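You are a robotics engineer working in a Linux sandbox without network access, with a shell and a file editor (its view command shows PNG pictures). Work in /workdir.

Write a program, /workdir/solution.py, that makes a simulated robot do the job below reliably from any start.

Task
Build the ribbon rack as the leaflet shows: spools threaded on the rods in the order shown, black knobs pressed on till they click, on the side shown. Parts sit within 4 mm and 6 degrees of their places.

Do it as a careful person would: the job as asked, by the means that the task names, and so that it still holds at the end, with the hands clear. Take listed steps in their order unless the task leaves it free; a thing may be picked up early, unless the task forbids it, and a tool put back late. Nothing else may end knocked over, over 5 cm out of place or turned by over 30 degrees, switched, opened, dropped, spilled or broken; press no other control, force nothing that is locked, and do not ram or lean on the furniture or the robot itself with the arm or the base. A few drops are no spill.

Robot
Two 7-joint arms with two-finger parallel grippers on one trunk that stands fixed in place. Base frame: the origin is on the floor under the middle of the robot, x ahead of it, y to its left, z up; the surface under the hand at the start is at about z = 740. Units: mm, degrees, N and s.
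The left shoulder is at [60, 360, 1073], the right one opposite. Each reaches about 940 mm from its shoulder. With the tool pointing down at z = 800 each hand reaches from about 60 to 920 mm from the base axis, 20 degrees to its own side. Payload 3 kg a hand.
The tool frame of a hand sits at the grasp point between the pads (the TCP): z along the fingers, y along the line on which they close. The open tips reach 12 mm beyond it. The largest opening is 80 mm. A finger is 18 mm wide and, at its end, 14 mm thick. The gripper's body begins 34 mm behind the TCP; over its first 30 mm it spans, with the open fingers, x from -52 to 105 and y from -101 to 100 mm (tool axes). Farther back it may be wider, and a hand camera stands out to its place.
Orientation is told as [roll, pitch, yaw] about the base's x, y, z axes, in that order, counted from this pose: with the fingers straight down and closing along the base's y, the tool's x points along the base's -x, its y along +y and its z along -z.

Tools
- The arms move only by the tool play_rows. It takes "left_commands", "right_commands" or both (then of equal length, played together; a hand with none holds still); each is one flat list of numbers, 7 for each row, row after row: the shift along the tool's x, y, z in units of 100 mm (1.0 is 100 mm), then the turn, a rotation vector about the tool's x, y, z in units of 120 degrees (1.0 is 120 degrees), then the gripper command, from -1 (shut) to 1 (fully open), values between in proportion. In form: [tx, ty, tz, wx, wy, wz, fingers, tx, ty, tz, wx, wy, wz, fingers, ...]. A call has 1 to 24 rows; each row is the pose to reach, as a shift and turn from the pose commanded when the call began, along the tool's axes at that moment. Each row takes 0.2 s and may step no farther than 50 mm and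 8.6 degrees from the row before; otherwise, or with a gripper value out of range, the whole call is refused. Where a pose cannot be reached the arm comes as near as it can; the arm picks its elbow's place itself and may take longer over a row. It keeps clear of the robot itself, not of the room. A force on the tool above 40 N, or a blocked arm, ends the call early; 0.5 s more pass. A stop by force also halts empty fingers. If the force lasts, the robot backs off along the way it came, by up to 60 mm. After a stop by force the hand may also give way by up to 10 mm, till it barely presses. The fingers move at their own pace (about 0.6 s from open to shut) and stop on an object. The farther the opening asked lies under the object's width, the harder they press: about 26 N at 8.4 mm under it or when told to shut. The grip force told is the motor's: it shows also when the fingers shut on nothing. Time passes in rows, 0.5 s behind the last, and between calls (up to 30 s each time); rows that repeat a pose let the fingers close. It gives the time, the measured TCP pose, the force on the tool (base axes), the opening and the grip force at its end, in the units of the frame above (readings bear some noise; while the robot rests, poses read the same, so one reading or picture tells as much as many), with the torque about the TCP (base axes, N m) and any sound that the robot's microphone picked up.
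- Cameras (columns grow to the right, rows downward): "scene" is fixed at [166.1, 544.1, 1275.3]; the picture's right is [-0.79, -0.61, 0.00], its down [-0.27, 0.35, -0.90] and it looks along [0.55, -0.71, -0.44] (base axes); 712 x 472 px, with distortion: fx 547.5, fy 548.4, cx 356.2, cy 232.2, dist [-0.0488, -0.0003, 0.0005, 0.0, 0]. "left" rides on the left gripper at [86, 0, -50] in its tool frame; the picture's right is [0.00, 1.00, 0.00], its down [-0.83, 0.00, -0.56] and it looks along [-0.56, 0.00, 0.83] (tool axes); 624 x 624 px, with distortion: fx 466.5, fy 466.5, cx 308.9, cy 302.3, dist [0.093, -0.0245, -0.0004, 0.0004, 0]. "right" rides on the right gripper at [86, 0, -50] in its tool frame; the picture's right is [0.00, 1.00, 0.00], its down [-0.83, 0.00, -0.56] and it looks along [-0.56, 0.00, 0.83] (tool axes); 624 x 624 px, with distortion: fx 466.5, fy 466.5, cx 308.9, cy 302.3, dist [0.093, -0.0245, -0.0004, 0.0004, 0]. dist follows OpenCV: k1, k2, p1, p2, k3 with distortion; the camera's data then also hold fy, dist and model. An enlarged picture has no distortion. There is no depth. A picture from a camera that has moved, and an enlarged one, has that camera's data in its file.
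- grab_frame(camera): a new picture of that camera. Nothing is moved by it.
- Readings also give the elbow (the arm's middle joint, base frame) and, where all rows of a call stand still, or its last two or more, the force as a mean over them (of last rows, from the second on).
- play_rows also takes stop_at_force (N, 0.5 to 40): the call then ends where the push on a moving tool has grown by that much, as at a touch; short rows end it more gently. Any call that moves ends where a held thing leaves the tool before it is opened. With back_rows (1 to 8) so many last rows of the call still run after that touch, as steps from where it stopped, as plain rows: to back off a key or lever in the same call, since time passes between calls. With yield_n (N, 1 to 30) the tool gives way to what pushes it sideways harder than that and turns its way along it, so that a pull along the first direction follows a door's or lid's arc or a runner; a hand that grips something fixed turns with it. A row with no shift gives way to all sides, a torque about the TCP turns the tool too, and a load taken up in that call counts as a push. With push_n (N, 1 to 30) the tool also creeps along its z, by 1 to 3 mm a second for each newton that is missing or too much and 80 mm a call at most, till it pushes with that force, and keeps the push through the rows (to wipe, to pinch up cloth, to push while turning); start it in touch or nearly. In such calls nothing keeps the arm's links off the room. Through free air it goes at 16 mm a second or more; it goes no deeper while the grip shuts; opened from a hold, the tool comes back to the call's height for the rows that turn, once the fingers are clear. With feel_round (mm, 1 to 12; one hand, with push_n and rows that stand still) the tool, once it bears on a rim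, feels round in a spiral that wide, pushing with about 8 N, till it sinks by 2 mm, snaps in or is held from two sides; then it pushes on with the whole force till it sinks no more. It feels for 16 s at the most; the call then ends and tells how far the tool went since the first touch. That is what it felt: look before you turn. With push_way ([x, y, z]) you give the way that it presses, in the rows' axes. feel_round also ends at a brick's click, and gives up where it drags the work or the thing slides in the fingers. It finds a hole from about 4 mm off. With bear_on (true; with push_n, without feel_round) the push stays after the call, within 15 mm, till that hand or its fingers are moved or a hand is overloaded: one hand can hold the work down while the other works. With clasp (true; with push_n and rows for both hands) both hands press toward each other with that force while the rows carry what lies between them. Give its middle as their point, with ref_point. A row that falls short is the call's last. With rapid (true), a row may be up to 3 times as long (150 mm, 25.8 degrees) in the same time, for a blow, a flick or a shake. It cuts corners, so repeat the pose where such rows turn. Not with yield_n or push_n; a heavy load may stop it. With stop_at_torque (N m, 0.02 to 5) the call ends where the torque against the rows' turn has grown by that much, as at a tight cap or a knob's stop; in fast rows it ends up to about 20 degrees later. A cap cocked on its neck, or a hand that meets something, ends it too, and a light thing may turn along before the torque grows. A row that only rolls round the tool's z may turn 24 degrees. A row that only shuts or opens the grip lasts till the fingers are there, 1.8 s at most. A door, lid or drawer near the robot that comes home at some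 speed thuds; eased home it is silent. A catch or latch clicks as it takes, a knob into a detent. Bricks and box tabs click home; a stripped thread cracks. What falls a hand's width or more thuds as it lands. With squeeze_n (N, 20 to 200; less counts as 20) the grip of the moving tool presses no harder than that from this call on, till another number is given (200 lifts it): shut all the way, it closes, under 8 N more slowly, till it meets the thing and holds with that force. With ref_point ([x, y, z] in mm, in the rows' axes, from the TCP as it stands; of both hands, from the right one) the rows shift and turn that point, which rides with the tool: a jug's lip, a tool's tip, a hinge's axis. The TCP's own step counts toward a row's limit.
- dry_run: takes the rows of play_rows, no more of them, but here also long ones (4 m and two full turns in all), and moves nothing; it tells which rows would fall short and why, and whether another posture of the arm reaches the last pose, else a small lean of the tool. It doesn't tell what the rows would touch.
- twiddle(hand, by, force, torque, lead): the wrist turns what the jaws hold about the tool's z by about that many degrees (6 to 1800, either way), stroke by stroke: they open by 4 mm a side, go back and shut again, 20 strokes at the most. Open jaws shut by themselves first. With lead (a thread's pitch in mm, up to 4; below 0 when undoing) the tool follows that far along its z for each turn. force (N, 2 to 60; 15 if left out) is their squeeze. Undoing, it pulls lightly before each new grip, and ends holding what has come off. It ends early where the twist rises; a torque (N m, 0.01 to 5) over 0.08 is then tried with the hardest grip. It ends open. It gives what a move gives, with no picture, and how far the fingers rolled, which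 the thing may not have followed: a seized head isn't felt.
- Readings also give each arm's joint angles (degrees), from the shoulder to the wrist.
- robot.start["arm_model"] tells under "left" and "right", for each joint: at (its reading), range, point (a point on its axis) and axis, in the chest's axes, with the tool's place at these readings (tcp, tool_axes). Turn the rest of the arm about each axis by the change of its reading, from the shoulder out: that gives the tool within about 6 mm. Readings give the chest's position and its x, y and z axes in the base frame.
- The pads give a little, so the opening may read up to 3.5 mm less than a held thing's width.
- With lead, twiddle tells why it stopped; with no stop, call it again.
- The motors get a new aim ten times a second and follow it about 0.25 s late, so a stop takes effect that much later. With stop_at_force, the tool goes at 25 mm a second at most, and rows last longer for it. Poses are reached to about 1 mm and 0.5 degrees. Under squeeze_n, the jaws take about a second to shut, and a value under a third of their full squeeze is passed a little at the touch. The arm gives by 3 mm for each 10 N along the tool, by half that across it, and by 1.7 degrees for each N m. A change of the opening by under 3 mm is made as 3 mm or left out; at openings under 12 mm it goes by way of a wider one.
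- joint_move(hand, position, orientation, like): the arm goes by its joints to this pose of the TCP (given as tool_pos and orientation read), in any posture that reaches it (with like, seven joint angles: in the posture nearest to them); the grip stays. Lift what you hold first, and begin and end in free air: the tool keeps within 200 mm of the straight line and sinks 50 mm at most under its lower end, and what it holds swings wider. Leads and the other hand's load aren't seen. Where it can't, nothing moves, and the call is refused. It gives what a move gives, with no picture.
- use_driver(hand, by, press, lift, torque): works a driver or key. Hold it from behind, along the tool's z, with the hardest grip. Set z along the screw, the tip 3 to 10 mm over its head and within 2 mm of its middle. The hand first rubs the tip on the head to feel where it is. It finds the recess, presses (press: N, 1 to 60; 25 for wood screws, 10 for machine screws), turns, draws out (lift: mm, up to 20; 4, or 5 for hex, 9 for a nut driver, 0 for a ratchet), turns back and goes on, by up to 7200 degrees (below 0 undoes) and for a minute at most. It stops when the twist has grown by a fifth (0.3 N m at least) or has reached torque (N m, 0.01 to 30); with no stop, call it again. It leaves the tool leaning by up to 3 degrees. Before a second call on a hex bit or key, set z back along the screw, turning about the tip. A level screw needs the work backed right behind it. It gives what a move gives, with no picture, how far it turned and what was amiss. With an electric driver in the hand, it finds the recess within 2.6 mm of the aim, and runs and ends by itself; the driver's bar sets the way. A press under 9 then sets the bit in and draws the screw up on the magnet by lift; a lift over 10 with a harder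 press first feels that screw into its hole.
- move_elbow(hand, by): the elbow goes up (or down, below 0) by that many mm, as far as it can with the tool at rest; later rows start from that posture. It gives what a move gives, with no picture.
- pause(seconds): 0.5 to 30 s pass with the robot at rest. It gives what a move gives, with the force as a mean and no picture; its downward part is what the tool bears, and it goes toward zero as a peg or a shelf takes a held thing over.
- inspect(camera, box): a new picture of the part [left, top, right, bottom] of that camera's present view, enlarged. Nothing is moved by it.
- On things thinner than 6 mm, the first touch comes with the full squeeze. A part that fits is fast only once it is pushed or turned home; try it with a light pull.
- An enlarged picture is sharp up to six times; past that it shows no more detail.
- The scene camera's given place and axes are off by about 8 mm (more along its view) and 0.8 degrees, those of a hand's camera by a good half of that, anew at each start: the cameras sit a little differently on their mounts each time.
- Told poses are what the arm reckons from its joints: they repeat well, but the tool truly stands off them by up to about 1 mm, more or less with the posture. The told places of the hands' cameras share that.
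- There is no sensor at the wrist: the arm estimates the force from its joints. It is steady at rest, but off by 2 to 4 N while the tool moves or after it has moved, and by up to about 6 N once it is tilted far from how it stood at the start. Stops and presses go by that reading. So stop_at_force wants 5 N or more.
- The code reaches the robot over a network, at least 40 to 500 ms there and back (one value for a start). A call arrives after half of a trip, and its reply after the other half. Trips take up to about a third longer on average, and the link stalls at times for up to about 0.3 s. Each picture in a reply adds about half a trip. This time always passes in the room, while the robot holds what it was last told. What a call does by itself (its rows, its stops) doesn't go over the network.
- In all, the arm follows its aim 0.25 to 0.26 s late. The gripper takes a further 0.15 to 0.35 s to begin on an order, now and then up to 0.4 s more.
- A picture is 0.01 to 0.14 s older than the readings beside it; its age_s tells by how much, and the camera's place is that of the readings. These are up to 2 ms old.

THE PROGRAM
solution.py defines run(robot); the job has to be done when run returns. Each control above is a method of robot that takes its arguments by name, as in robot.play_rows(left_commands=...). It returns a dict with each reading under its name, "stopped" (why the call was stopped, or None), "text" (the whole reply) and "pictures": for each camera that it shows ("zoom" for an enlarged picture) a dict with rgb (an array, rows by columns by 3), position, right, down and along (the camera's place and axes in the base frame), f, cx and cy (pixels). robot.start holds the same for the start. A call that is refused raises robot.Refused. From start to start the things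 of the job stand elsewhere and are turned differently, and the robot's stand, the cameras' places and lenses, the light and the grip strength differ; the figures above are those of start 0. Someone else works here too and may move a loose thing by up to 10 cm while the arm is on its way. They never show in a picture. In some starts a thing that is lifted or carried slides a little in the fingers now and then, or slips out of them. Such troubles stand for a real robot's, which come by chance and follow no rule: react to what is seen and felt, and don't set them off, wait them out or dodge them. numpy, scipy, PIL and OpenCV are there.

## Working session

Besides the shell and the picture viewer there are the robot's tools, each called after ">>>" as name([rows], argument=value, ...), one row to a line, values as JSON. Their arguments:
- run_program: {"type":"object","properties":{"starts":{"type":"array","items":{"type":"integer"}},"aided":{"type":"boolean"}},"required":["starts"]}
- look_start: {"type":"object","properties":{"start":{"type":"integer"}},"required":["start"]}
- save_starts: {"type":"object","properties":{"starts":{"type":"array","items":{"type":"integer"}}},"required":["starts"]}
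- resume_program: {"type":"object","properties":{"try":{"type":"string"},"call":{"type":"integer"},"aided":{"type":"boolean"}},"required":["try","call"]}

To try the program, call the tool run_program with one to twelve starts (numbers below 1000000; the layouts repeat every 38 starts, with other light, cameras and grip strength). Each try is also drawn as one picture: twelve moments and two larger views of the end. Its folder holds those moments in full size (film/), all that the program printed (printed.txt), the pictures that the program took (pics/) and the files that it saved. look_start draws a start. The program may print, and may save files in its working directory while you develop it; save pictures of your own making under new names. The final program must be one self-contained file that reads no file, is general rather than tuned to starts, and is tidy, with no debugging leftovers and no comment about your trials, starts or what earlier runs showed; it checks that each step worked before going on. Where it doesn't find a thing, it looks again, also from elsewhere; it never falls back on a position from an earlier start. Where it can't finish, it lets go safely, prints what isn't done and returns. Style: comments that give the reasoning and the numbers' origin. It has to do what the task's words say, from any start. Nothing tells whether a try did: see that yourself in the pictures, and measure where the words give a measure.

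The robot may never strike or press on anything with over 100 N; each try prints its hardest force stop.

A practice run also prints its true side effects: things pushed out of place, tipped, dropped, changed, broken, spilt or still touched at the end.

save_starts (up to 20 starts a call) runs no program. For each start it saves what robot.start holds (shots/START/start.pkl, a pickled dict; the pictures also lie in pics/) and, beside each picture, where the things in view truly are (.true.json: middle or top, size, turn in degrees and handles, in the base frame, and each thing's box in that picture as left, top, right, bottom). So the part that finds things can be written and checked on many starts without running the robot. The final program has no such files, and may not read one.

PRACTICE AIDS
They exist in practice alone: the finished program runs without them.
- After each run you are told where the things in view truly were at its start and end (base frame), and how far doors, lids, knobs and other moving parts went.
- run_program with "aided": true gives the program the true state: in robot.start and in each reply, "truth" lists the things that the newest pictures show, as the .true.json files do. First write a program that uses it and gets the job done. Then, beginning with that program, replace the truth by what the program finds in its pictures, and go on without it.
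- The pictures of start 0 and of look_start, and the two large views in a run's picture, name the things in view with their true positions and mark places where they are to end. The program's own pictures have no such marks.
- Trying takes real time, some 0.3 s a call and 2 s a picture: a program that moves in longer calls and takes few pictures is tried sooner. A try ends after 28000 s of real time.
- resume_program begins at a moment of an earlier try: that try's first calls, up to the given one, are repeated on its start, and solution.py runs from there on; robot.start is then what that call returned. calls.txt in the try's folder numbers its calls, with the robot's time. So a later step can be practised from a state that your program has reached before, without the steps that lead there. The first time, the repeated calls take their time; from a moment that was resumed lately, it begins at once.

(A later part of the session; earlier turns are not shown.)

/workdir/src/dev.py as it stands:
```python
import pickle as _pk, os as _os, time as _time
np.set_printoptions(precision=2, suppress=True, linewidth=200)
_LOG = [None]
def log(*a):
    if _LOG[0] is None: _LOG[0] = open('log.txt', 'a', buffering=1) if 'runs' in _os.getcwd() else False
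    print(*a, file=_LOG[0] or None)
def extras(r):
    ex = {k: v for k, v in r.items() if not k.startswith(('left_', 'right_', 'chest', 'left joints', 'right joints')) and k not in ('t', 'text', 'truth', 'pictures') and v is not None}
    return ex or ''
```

View /workdir/v/a.png

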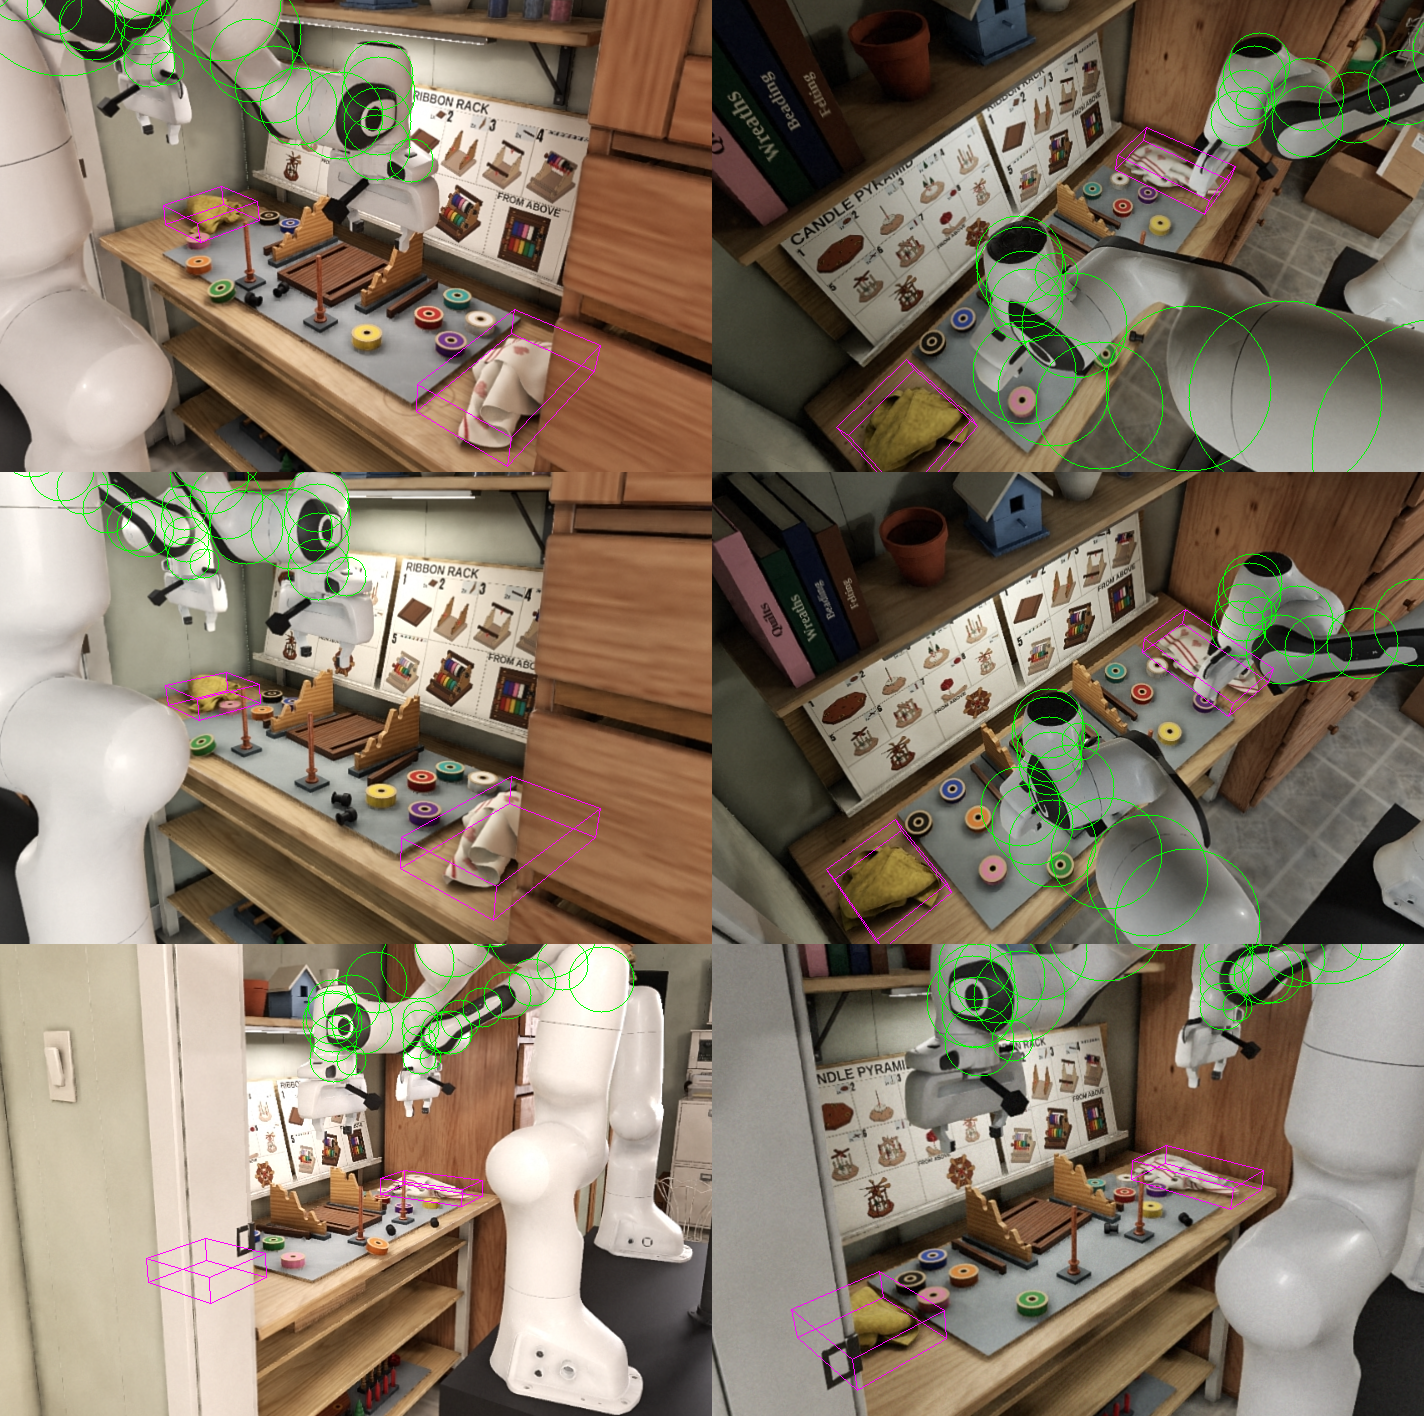

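```bash
cd /workdir && ls -la . src && cat build.py && cat src/p1_geometry.py
```

```text
.:
total 116
drwxr-xr-x  9 agent agent  4096 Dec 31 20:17 .
drwxr-xr-x 22 root  root   4096 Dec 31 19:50 ..
drwxr-xr-x  2 agent agent  4096 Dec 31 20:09 __pycache__
-rw-r--r--  1 agent agent  2946 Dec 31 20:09 base.py
-rw-r--r--  1 agent agent   484 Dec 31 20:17 build.py
-rw-r--r--  1 agent agent   934 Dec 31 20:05 c1.py
-rw-r--r--  1 agent agent   176 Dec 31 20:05 cal6_0.npy
-rw-r--r--  1 agent agent   176 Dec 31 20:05 cal6_1.npy
-rw-r--r--  1 agent agent  1148 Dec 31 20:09 kin.py
-rw-r--r--  1 agent agent 22771 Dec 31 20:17 lib.py
-rw-r--r--  1 agent agent  1069 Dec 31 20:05 m1.py
-rw-r--r--  1 agent agent  2257 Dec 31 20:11 m2.py
drwxr-xr-x  2 agent agent  4096 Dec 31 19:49 pics
-rw-r--r--  1 agent agent  1513 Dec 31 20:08 room.py
drwxr-xr-x  7 agent agent  4096 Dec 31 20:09 runs
-rw-r--r--  1 agent agent   963 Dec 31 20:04 sheet.py
drwxr-xr-x 42 agent agent  4096 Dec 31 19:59 shots
-rw-r--r--  1 agent agent  1651 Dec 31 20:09 solution.py
drwxr-xr-x  2 agent agent  4096 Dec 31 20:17 src
drwxr-xr-x  3 agent agent  4096 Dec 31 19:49 start0
-rw-r--r--  1 agent agent   763 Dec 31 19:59 tab.py
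drwxr-xr-x  2 agent agent  4096 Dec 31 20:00 v
-rw-r--r--  1 agent agent  3120 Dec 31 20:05 vis0.py

src:
total 40
drwxr-xr-x 2 agent agent  4096 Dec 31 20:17 .
drwxr-xr-x 9 agent agent  4096 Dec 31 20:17 ..
-rw-r--r-- 1 agent agent   498 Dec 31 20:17 dev.py
-rw-r--r-- 1 agent agent  5317 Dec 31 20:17 p1_geometry.py
-rw-r--r-- 1 agent agent  5751 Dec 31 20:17 p2_kit.py
-rw-r--r-- 1 agent agent 11204 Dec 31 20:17 p3_arm.py
import sys,glob,re
mode=sys.argv[1] if len(sys.argv)>1 else 'dev'
src=''.join(open(f).read() for f in sorted(glob.glob('/workdir/src/p*.py')))
dev=src+'\n'+open('/workdir/src/dev.py').read()
open('/workdir/lib.py','w').write(dev)
if mode=='final':
    out=''.join(l for l in src.splitlines(True) if not l.rstrip().endswith('#DBG')).rstrip()+'\n'
elif mode=='lib': sys.exit()
else: out=dev+''.join('\n'+open(f).read() for f in sys.argv[2:])
open('/workdir/solution.py','w').write(out)
"""Builds the ribbon rack of the leaflet with two arms and their hand cameras.

The leaflet's steps: 1 the base, 2 two sides into its slots, 3 two cross rails
into the sides' seats, 4 the upper rod, 5 the lower rod.  Each rod is threaded
where it stands in its holder, closed with a black knob, and laid in the notches
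with the knob on the right, seen from the rack's low end.

Every step goes the same way: find the part by fitting its edges to a picture,
choose a grip that the arm can make at both ends of the way without touching
anything, look at how the part lies in the fingers, set it in by feel, and look
at the result.  Units are mm, degrees and N; a pose is a 4 x 4 matrix.
"""
import itertools

import cv2
import numpy as np
from scipy.optimize import least_squares
from scipy.spatial import ConvexHull
from scipy.spatial.transform import Rotation


class Trouble(Exception):
    """An attempt went wrong; the caller may look again and retry."""


# --------------------------------------------------------------------------
# Poses and convex solids
# --------------------------------------------------------------------------

X_AXIS, Y_AXIS, Z_AXIS = np.eye(3)
FINGERS_DOWN = np.diag([-1.0, 1.0, -1.0, 1.0])      # the tool at orientation [0, 0, 0]


def unit(v):
    return v / (np.linalg.norm(v, axis=-1, keepdims=True) + 1e-12)


def shift(x=0.0, y=0.0, z=0.0):
    T = np.eye(4)
    T[:3, 3] = x, y, z
    return T


def axis_rotation(axis, angle):
    """Rotation matrices about the x, y or z axis (0, 1, 2), for one angle or many (radians)."""
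    i, j = (axis + 1) % 3, (axis + 2) % 3
    R = np.zeros(np.shape(angle) + (3, 3))
    R[..., axis, axis] = 1
    R[..., i, i] = R[..., j, j] = np.cos(angle)
    R[..., j, i] = np.sin(angle)
    R[..., i, j] = -R[..., j, i]
    return R


def pose(R, p=(0, 0, 0)):
    T = shift(*p)
    T[:3, :3] = R
    return T


def turn(axis, degrees):
    return pose(axis_rotation('xyz'.index(axis), np.radians(degrees)))


def twist(six):
    """The pose made of a shift and a rotation vector in degrees."""
    return pose(Rotation.from_rotvec(six[3:6], degrees=True).as_matrix(), six[:3])


def untwist(T):
    return np.r_[T[:3, 3], Rotation.from_matrix(T[:3, :3]).as_rotvec(degrees=True)]


def inv(T):
    return pose(T[:3, :3].T, -T[:3, 3] @ T[:3, :3])


def carry(T, points):
    return np.asarray(points, float) @ T[:3, :3].T + T[:3, 3]


def raised(T, height):
    return shift(z=height) @ T


def heading(v):
    return np.degrees(np.arctan2(v[1], v[0]))


def angle_between(a, b):
    return np.degrees(np.arccos(np.clip(unit(a) @ unit(b), -1, 1)))


def wrap(degrees, period=360):
    return (degrees + period / 2) % period - period / 2


def flat_pose(x, y, z, yaw):
    return shift(x, y, z) @ turn('z', yaw)


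def axis_pose(p, axis):
    """A pose at p whose z is the given axis and whose x is level."""
    z = unit(np.asarray(axis, float))
    x = unit(np.cross(Z_AXIS, z)) if abs(z[2]) < 0.9999 else unit(X_AXIS - z[0] * z)
    return pose(np.c_[x, np.cross(z, x), z], p)


def hand_pose(p, yaw, lean=0.0):
    """Fingers down at p, the camera behind them as seen along yaw.

    A positive lean swings the fingers forward, which lowers the camera.
    """
    return flat_pose(*p, yaw) @ turn('y', -lean) @ FINGERS_DOWN


def box(xs, ys, zs):
    return np.array(list(itertools.product(xs, ys, zs)), float)


def ring(radius, z, count=16):
    a = np.arange(count) * 2 * np.pi / count
    return np.c_[radius * np.cos(a), radius * np.sin(a), np.full(count, float(z))]


def lathe(*profile):
    return np.vstack([ring(r, z) for r, z in profile])


class Solid:
    """The convex hull of some points, kept as the planes that bound it."""

    def __init__(self, corners):
        hull = ConvexHull(corners)
        self.corners, self.faces = np.asarray(corners, float), hull.simplices
        planes = np.unique(hull.equations.round(5) + 0.0, axis=0)
        self.normals, self.offsets = planes[:, :3], planes[:, 3]
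        self.middle = (self.corners.min(0) + self.corners.max(0)) / 2
        self.radius = np.linalg.norm(self.corners - self.middle, axis=1).max()

    def distance(self, points):
        """How far the points lie outside; near an edge this errs on the small side."""
        return (self.normals @ points.T + self.offsets[:, None]).max(0)

    def blocks(self, eye, points, grow=0.0):
        """Which of the lines from the eye to the points pass through the solid."""
        start = self.normals @ eye + self.offsets - grow
        rate = (points - eye) @ self.normals.T + 1e-9
        at = -start / rate
        enter = np.where(rate < 0, at, 0).max(1)
        leave = np.where(rate > 0, at, 1).min(1)
        return np.maximum(enter, 0) < np.minimum(leave, 1)

    def skin(self, spacing):
        """Points that cover the surface about so far apart."""
        found = [self.corners]
        for a, b, c in self.corners[self.faces]:
            n = int(2 * max(map(np.linalg.norm, (a - b, b - c, c - a))) / spacing) + 1
            i, j = np.triu_indices(n + 1)
            found.append(a + np.outer(i, b - a) / n + np.outer(j - i, c - a) / n)
        found = np.vstack(found)
        first = np.unique(np.round(found / spacing), axis=0, return_index=True)[1]
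        return np.vstack([self.corners, found[first]])
```

```bash
cd /workdir && cat src/p2_kit.py && cat src/p3_arm.py && cat src/dev.py
```

```text
# --------------------------------------------------------------------------
# The kit and the room.  All sizes were measured in enlarged pictures.
# --------------------------------------------------------------------------

BENCH_Z, MAT_Z = 740.0, 749.0
# The mat's frame: its origin lies on the mat midway between the sides' stands,
# x points to the back wall, y to the left.
MAT_X, MAT_Y = (-236.0, 100.0), (-375.0, 375.0)
BENCH_FRONT = -285.0
STANDS = (138.0, -138.0)                       # y of the stands that hold the sides
HOLDERS = ((-180.0, 110.0), (-180.0, -110.0))  # the blocks in which the rods stand

# The base's frame, which is the rack's: x toward the tall end, y to the left.
SLOT_Y, SLOT_FLOOR, BASE_TOP = 62.0, 6.0, 18.0
# A side's upper outline as (x, height over its foot).  The rail seats are 13 wide
# and 8 deep; the rods' notches are U-shaped and widen at the mouth.
SIDE_OUTLINE = [(-90, 45), (-82.5, 45), (-82.5, 37), (-69.5, 37), (-69.5, 45), (-62, 45),
                (-49, 66), (-41, 66), (-37.5, 61), (-37.5, 49), (-34.5, 44), (-25.5, 44),
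                (-22.5, 49), (-22.5, 61), (-19, 66), (-8, 70), (9, 111), (19, 111),
                (22.5, 106), (22.5, 94), (25.5, 89), (34.5, 89), (37.5, 94), (37.5, 106),
                (41, 111), (51, 113), (62, 125), (69.5, 125), (69.5, 117), (82.5, 117),
                (82.5, 125), (90, 125)]
# Where a rail's underside and a rod's axis come to lie, as (x, z) in the rack's frame.
# A rail's own notches are 6 deep.
RAIL_PLACES = {'front': (-76.0, SLOT_FLOOR + 37 - 6), 'rear': (76.0, SLOT_FLOOR + 117 - 6)}
ROD_PLACES = {'upper': (30.0, SLOT_FLOOR + 95), 'lower': (-30.0, SLOT_FLOOR + 50)}
# The leaflet's order, from the rod's wooden head to the black knob.
SPOOL_ORDER = {'upper': ('blue', 'purple', 'pink', 'white', 'black'),
               'lower': ('red', 'orange', 'yellow', 'green', 'teal')}

# Turned parts as (radius, z).  A knob is shaped like the rod's own head; z runs from
# its closed end to the flange with the socket.
KNOB_PROFILE = [(0, 0), (9, 0), (12, 2.5), (12, 12.5), (7, 14.5), (7, 28.5), (11, 30.5),
                (11, 32), (0, 32)]
ROD_PROFILE = KNOB_PROFILE[:-1] + [(5, 32), (5, 144.5), (3.5, 146), (0, 146)]
KNOB_LENGTH, ROD_LENGTH = 32.0, 146.0
LOADED_LENGTH = 167.0          # knob home: the two necks then lie as far apart as the slots
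SPOOL_RADIUS, SPOOL_HEIGHT = 28.0, 20.0
SPOOL_RINGS = (6.1, 11.1, 22.8, 28.0)   # hole, card, coloured label, card


def side_slab(x0, x1, *tops):
    """A convex piece of a side between x0 and x1 under the given upper corners."""
    return [(x, y, z) for x, z in ((x0, 0), (x1, 0), *tops) for y in (-6, 6)]


SOLIDS = {kind: [Solid(corners) for corners in pieces] for kind, pieces in {
    'base': [box((-102, 102), (-85, 85), (0, BASE_TOP))],
    'side': [side_slab(-90, -62, (-90, 45), (-62, 45)),
             side_slab(-62, -8, (-62, 45), (-49, 66), (-8, 70)),
             side_slab(-8, 51, (-8, 70), (9, 111), (51, 113)),
             side_slab(51, 90, (51, 113), (62, 125), (90, 125))],
    'rail': [box((-80, 80), (-6, 6), (0, 20))],
    'spool': [lathe((SPOOL_RADIUS, -10), (SPOOL_RADIUS, 10))],
    'knob': [lathe(*KNOB_PROFILE[1:5]), lathe(*KNOB_PROFILE[4:6]), lathe(*KNOB_PROFILE[5:8])],
    'rod': [lathe(*ROD_PROFILE[1:5]), lathe(*ROD_PROFILE[4:6]), lathe(*ROD_PROFILE[5:8]),
            lathe(*ROD_PROFILE[8:11])],
    'loaded rod': [lathe((12, 0), (12, LOADED_LENGTH)),
                   lathe((SPOOL_RADIUS + 1, 32), (SPOOL_RADIUS + 1, 135))],
    'stand': [box((-102, 102), (-18, 18), (0, 12))],
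    'holder': [box((-24, 24), (-24, 24), (0, 9))],
    'mat': [box(MAT_X, MAT_Y, (-30, 0))],
    'room': [box((-900, 300), (-900, 900), (-60, BENCH_Z - MAT_Z)),      # bench
             box((102, 300), (-475, 475), (76, 106)),                    # the leaflet's ledge
             [(x, y, z) for x, z in ((118, 100), (190, 390), (300, 390), (300, 100))
              for y in (-475, 475)],                                     # leaflets
             box((195, 300), (-600, 600), (-60, 900)),                   # back wall
             box((0, 300), (-600, 600), (515, 900)),                     # shelf with its lamp
             box((-340, 300), (-900, -565), (-60, 1200)),                # cabinet
             box((-340, 300), (565, 900), (-60, 1200))],                 # left wall
    'cloths': [box((-230, 70), (-560, -392), (-20, 35)), box((-120, 70), (395, 560), (-20, 35))],
}.items()}
SKINS = {kind: np.vstack([solid.skin(6) for solid in SOLIDS[kind]])
         for kind in ('side', 'rail', 'spool', 'knob', 'loaded rod')}


class Thing:
    """Something whose shape is known, with its pose as last seen."""

    def __init__(self, kind, at, name=None):
        self.kind, self.at, self.name = kind, at, name or kind
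        self.fitted = False      # True once it is built in

    @property
    def solids(self):
        return SOLIDS[self.kind]

    @property
    def middle(self):
        corners = np.vstack([solid.corners for solid in self.solids])
        return carry(self.at, (corners.min(0) + corners.max(0)) / 2)


def clearance(points, radii, things, enough=40.0):
    """The smallest gap between some balls (radius 0 for points) and the things."""
    middle = (points.min(0) + points.max(0)) / 2
    spread = np.linalg.norm(points.max(0) - middle) + np.max(radii)
    gap = enough
    for thing in things:
        back, local = inv(thing.at), None
        centre = carry(back, middle)
        for solid in thing.solids:
            if (solid.normals @ centre + solid.offsets).max() - spread < gap:
                local = carry(back, points) if local is None else local
                gap = min(gap, (solid.distance(local) - radii).min())
    return gap


# --------------------------------------------------------------------------
# An arm: its shape, its postures and its moves
# --------------------------------------------------------------------------

# The links with all joints at zero, as arm_model gives them: shoulder to elbow,
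# elbow to wrist, wrist to TCP.  The joints turn about z, y, z, y, z, y, z.
UPPER_ARM = np.array([82.5, 0, 316])
FOREARM = np.array([-82.5, 0, 384])
WRIST_TO_TCP = np.array([-88.0, 0, 207])
LEAST_ELBOW_BEND = 38      # at 27 degrees the arm is stretched and loses a direction
LIMIT_MARGIN = 4

# The hand in the tool's frame, from the robot's description and pictures of the hand.
FINGER = [Solid(box((-9, 9), (0, 14), (-7, 12))),
          Solid(np.vstack([box((-9, 9), (4, 14), (-7,)), box((-11, 11), (4, 26), (-24, -34))]))]
FINGER_SKIN = np.vstack([solid.skin(4) for solid in FINGER])
HAND_SKIN = np.vstack([Solid(corners).skin(8) for corners in (
    np.vstack([box((-21, 21), (-101, 101), (-34,)), box((-32, 32), (-103, 103), (-80, -126))]),
    box((-52, -20), (-19, 19), (-41, -84)),
    [(x, y, z) for x, z in ((106, -50), (92, -44), (73, -62), (86, -84), (108, -70), (25, -104),
                            (25, -86)) for y in (-18, 18)])])
# The camera in the tool's frame: x to the picture's right, y down, z along its view.
CAMERA = shift(86, 0, -50) @ turn('y', -34.2) @ turn('z', 90)
OPEN = 80.0


def finger_skin(gap):
    right = FINGER_SKIN + [0, gap / 2, 0]
    return np.vstack([right, right * [1, -1, 1]])


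def hand_clearance(tool, gap, things):
    return min(clearance(carry(tool, skin), 0, things) for skin in (finger_skin(gap), HAND_SKIN))


class Arm:
    def __init__(self, robot, side):
        self.robot, self.side = robot, side
        model = robot.start['arm_model'][side]
        self.shoulder = np.add(robot.start['chest position'], model['point'][0])
        self.limits = np.array(model['range'])
        sign = np.sign(model['axis'][0][2])      # the left arm's z joints count the other way
        self.signs = np.array([sign, 1, sign, 1, sign, 1, sign])
        self.reading = robot.start
        self.asked_gap = OPEN
        self.held = None             # the thing in the fingers
        self.in_hand = None          # its pose in the tool's frame
        self.mount = np.zeros(6)     # how the camera truly sits against its told place
        self.offset = np.zeros(3)    # what has to be added to the told TCP position

    # ---- readings

    @property
    def tool(self):
        R = Rotation.from_euler('xyz', self.reading[self.side + '_orientation'], degrees=True)
        return pose(R.as_matrix(), self.reading[self.side + '_tool_pos'] + self.offset) @ FINGERS_DOWN

    @property
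    def joints(self):
        return np.array(self.reading[self.side + '_joint angles'])

    @property
    def gap(self):
        return self.reading[self.side + '_finger_gap']

    @property
    def force(self):
        return np.array(self.reading[self.side + '_force'])

    # ---- kinematics

    def links(self, joints):
        """The tool's pose, and each joint's frame and a point on its axis."""
        frames, R = [], np.eye(3)
        for i, angle in enumerate(np.radians(joints * self.signs)):
            R = R @ axis_rotation(1 if i % 2 else 2, angle)
            frames.append(R)
        elbow = self.shoulder + frames[2] @ UPPER_ARM
        wrist = elbow + frames[3] @ FOREARM
        tcp = wrist + frames[5] @ WRIST_TO_TCP
        return pose(R, tcp), frames, np.array([self.shoulder] * 3 + [elbow, wrist, wrist, tcp])

    def balls(self, joints):
        """The tool's pose, and balls (centres, radii) that cover the arm up to the hand."""
        tool, frames, points = self.links(joints)
        elbow, wrist = points[3], points[4]
        # The forearm's last third is a plate beside the wrist; a grip stands off the flange.
        parts = [(elbow, frames[3], [(0, 0, 0, 80), (-82, 0, 60, 65), (-82, 0, 140, 62)]),
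                 (wrist, frames[4], [(0, 20, -180, 62), (0, 65, -120, 52), (0, 75, -60, 52),
                                     (0, 75, 0, 55), (0, 0, 0, 60)]),
                 (tool[:3, 3], tool[:3, :3], [(0, 0, -140, 50), (0, 0, -180, 50), (0, 0, -220, 54),
                                              (0, 0, -245, 50), (0, -65, -135, 32)])]
        centres = np.vstack([p + np.array(balls)[:, :3] @ R.T for p, R, balls in parts])
        return tool, centres, np.concatenate([np.array(balls)[:, 3] for _, _, balls in parts])

    def within_limits(self, joints):
        return ((joints > self.limits[:, 0] + LIMIT_MARGIN).all(-1)
                & (joints < self.limits[:, 1] - LIMIT_MARGIN).all(-1)
                & (joints[..., 3] > LEAST_ELBOW_BEND))

    def awkwardness(self, joints):
        """Low for an upright elbow, far from the joints' ends and from singular postures."""
        def short(value, wanted):
            return np.clip(1 - value / wanted, 0, None) ** 2
        room = np.minimum(joints - self.limits[:, 0], self.limits[:, 1] - joints)
        return (4 * short(room, 25).sum(-1) + 4 * short(joints[..., 3] - 27, 35)
                + 4 * short(np.abs(joints[..., 5]), 30)
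                + (joints[..., 2] / 70) ** 2 + (joints[..., 4] / 160) ** 2)

    def postures(self, tool):
        """All postures that reach the pose, the least awkward first.

        With the last joint fixed the wrist's place is known, which gives the elbow's bend;
        the other joints follow in closed form, in two ways each for wrist and shoulder.
        """
        q7 = np.radians(np.arange(*self.limits[6], 1.5)) * self.signs[6]
        R6 = tool[:3, :3] @ axis_rotation(2, -q7)
        reach = tool[:3, 3] - R6 @ WRIST_TO_TCP - self.shoulder
        upper, fore = np.linalg.norm(UPPER_ARM), np.linalg.norm(FOREARM)
        straight = np.radians(angle_between(UPPER_ARM, FOREARM))
        with np.errstate(invalid='ignore'):
            q4 = straight + np.arccos(((reach ** 2).sum(1) - upper ** 2 - fore ** 2) / (2 * upper * fore))
            in4 = axis_rotation(1, -q4) @ UPPER_ARM + FOREARM
            in6 = np.einsum('nji,nj->ni', R6, reach)
            first = np.arcsin(-in6[:, 1] / in4[:, 0])
        found = []
        for q5, flip in itertools.product((first, np.pi - first), (1, -1)):
            q6 = np.arctan2(in4[:, 0] * np.cos(q5), in4[:, 2]) - np.arctan2(in6[:, 0], in6[:, 2])
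            R3 = R6 @ axis_rotation(1, -q6) @ axis_rotation(2, -q5) @ axis_rotation(1, -q4)
            q1 = np.arctan2(flip * R3[:, 1, 2], flip * R3[:, 0, 2])
            q2 = flip * np.arccos(np.clip(R3[:, 2, 2], -1, 1))
            q3 = np.arctan2(flip * R3[:, 2, 1], -flip * R3[:, 2, 0])
            found.append(np.c_[wrap(np.degrees(np.c_[q1, q2, q3, q4, q5, q6])), np.degrees(q7)])
        found = np.vstack(found) * self.signs
        found = found[self.within_limits(found)]
        return found[np.argsort(self.awkwardness(found))]

    def follow(self, joints, goal):
        """The posture in which straight rows from these joints arrive, or None.

        The robot's own solver moves the joints about as little as it can, and so does this.
        """
        for _ in range(40):
            tool, frames, points = self.links(joints)
            error = untwist(inv(tool) @ goal)
            size = max(np.linalg.norm(error[:3]) / 30, np.linalg.norm(error[3:]) / 8)
            if size < 0.005:
                return joints if self.within_limits(joints) else None
            axes = np.array([R[:, 1 if i % 2 else 2] for i, R in enumerate(frames)])
            axes *= self.signs[:, None]
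            rates = np.c_[np.radians(np.cross(axes, tool[:3, 3] - points)) @ tool[:3, :3],
                          axes @ tool[:3, :3]]
            step = np.linalg.lstsq(rates.T, error / max(size, 1), rcond=None)[0]
            joints = joints + step / max(np.abs(step).max() / 10, 1)
        return None

    # ---- moves

    def play(self, goal, step=45.0, gap=None, rest=0, **options):
        """Straight rows to a pose.  Returns why the robot stopped early, or None."""
        self.asked_gap = self.asked_gap if gap is None else float(np.clip(gap, 0, OPEN))
        while True:
            way = untwist(inv(self.tool) @ goal)
            count = int(max(np.linalg.norm(way[:3]) / step, np.linalg.norm(way[3:]) / 8)) + 1
            now = min(count, 24 - rest)
            parts = list(range(1, now + 1)) + [now] * rest
            rows = [[*(way[:3] * k / count / 100), *(way[3:] * k / count / 120),
                     2 * self.asked_gap / OPEN - 1] for k in parts]
            before = self.tool
            self.reading = self.robot.play_rows(
                **{self.side + '_commands': np.ravel(rows).tolist()}, **options)
            log('  rows', self.side, self.tool[:3, 3].round(1), 'err', untwist(inv(goal) @ self.tool).round(1), 'F', self.force, 'gap', self.gap, self.joints.round().astype(int), options or '', extras(self.reading))  #DBG
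            if self.reading['stopped'] or now == count:
                return self.reading['stopped']
            if np.abs(untwist(inv(before) @ self.tool)).max() < 1:
                return 'out of reach'

    def glide(self, goal, **options):
        """A straight move that is meant to touch nothing."""
        stopped = self.play(goal, **options)
        if stopped or np.linalg.norm(self.tool[:3, 3] - goal[:3, 3]) > 5:
            raise Trouble(f'the {self.side} hand did not get through: {stopped or "out of reach"}')

    def settle(self, goal, within=0.35):
        """Glide to a pose, and once more by what the friction in the joints has left over."""
        self.glide(goal, step=25, rest=1)
        error = untwist(inv(goal) @ self.tool)
        if np.linalg.norm(error[:3]) > within or np.linalg.norm(error[3:]) > 0.7 * within:
            self.glide(goal, rest=1)

    def set_fingers(self, gap):
        """Only the fingers move; such a row lasts till they are there."""
        self.asked_gap = float(np.clip(gap, 0, OPEN))
        self.reading = self.robot.play_rows(
            **{self.side + '_commands': [0.0] * 6 + [2 * self.asked_gap / OPEN - 1]})
        log('  fingers', self.side, gap, '->', self.gap, 'grip', self.reading[self.side + '_grasp_force'], 'F', self.force, extras(self.reading))  #DBG

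    def swing(self, joints):
        """A move by the joints to a posture."""
        tool = self.links(joints)[0]
        R = Rotation.from_matrix((tool @ FINGERS_DOWN)[:3, :3])
        try:
            self.reading = self.robot.joint_move(
                hand=self.side, position=(tool[:3, 3] - self.offset).tolist(),
                orientation=R.as_euler('xyz', degrees=True).tolist(), like=joints.tolist())
        except self.robot.Refused as refusal:
            raise Trouble(f'the {self.side} arm cannot go there: {refusal}') from None
        log('  swing', self.side, self.tool[:3, 3].round(1), 'err', untwist(inv(tool) @ self.tool).round(1), 'gap', self.gap, self.joints.round().astype(int), 'dq', np.abs(self.joints - joints).max().round(1), 't', self.reading['t'], extras(self.reading))  #DBG
        if self.reading['stopped']:
            raise Trouble(f'the {self.side} arm was stopped: {self.reading["stopped"]}')


import pickle as _pk, os as _os, time as _time
np.set_printoptions(precision=2, suppress=True, linewidth=200)
_LOG = [None]
def log(*a):
    if _LOG[0] is None: _LOG[0] = open('log.txt', 'a', buffering=1) if 'runs' in _os.getcwd() else False
    print(*a, file=_LOG[0] or None)
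def extras(r):
    ex = {k: v for k, v in r.items() if not k.startswith(('left_', 'right_', 'chest', 'left joints', 'right joints')) and k not in ('t', 'text', 'truth', 'pictures') and v is not None}
    return ex or ''
```

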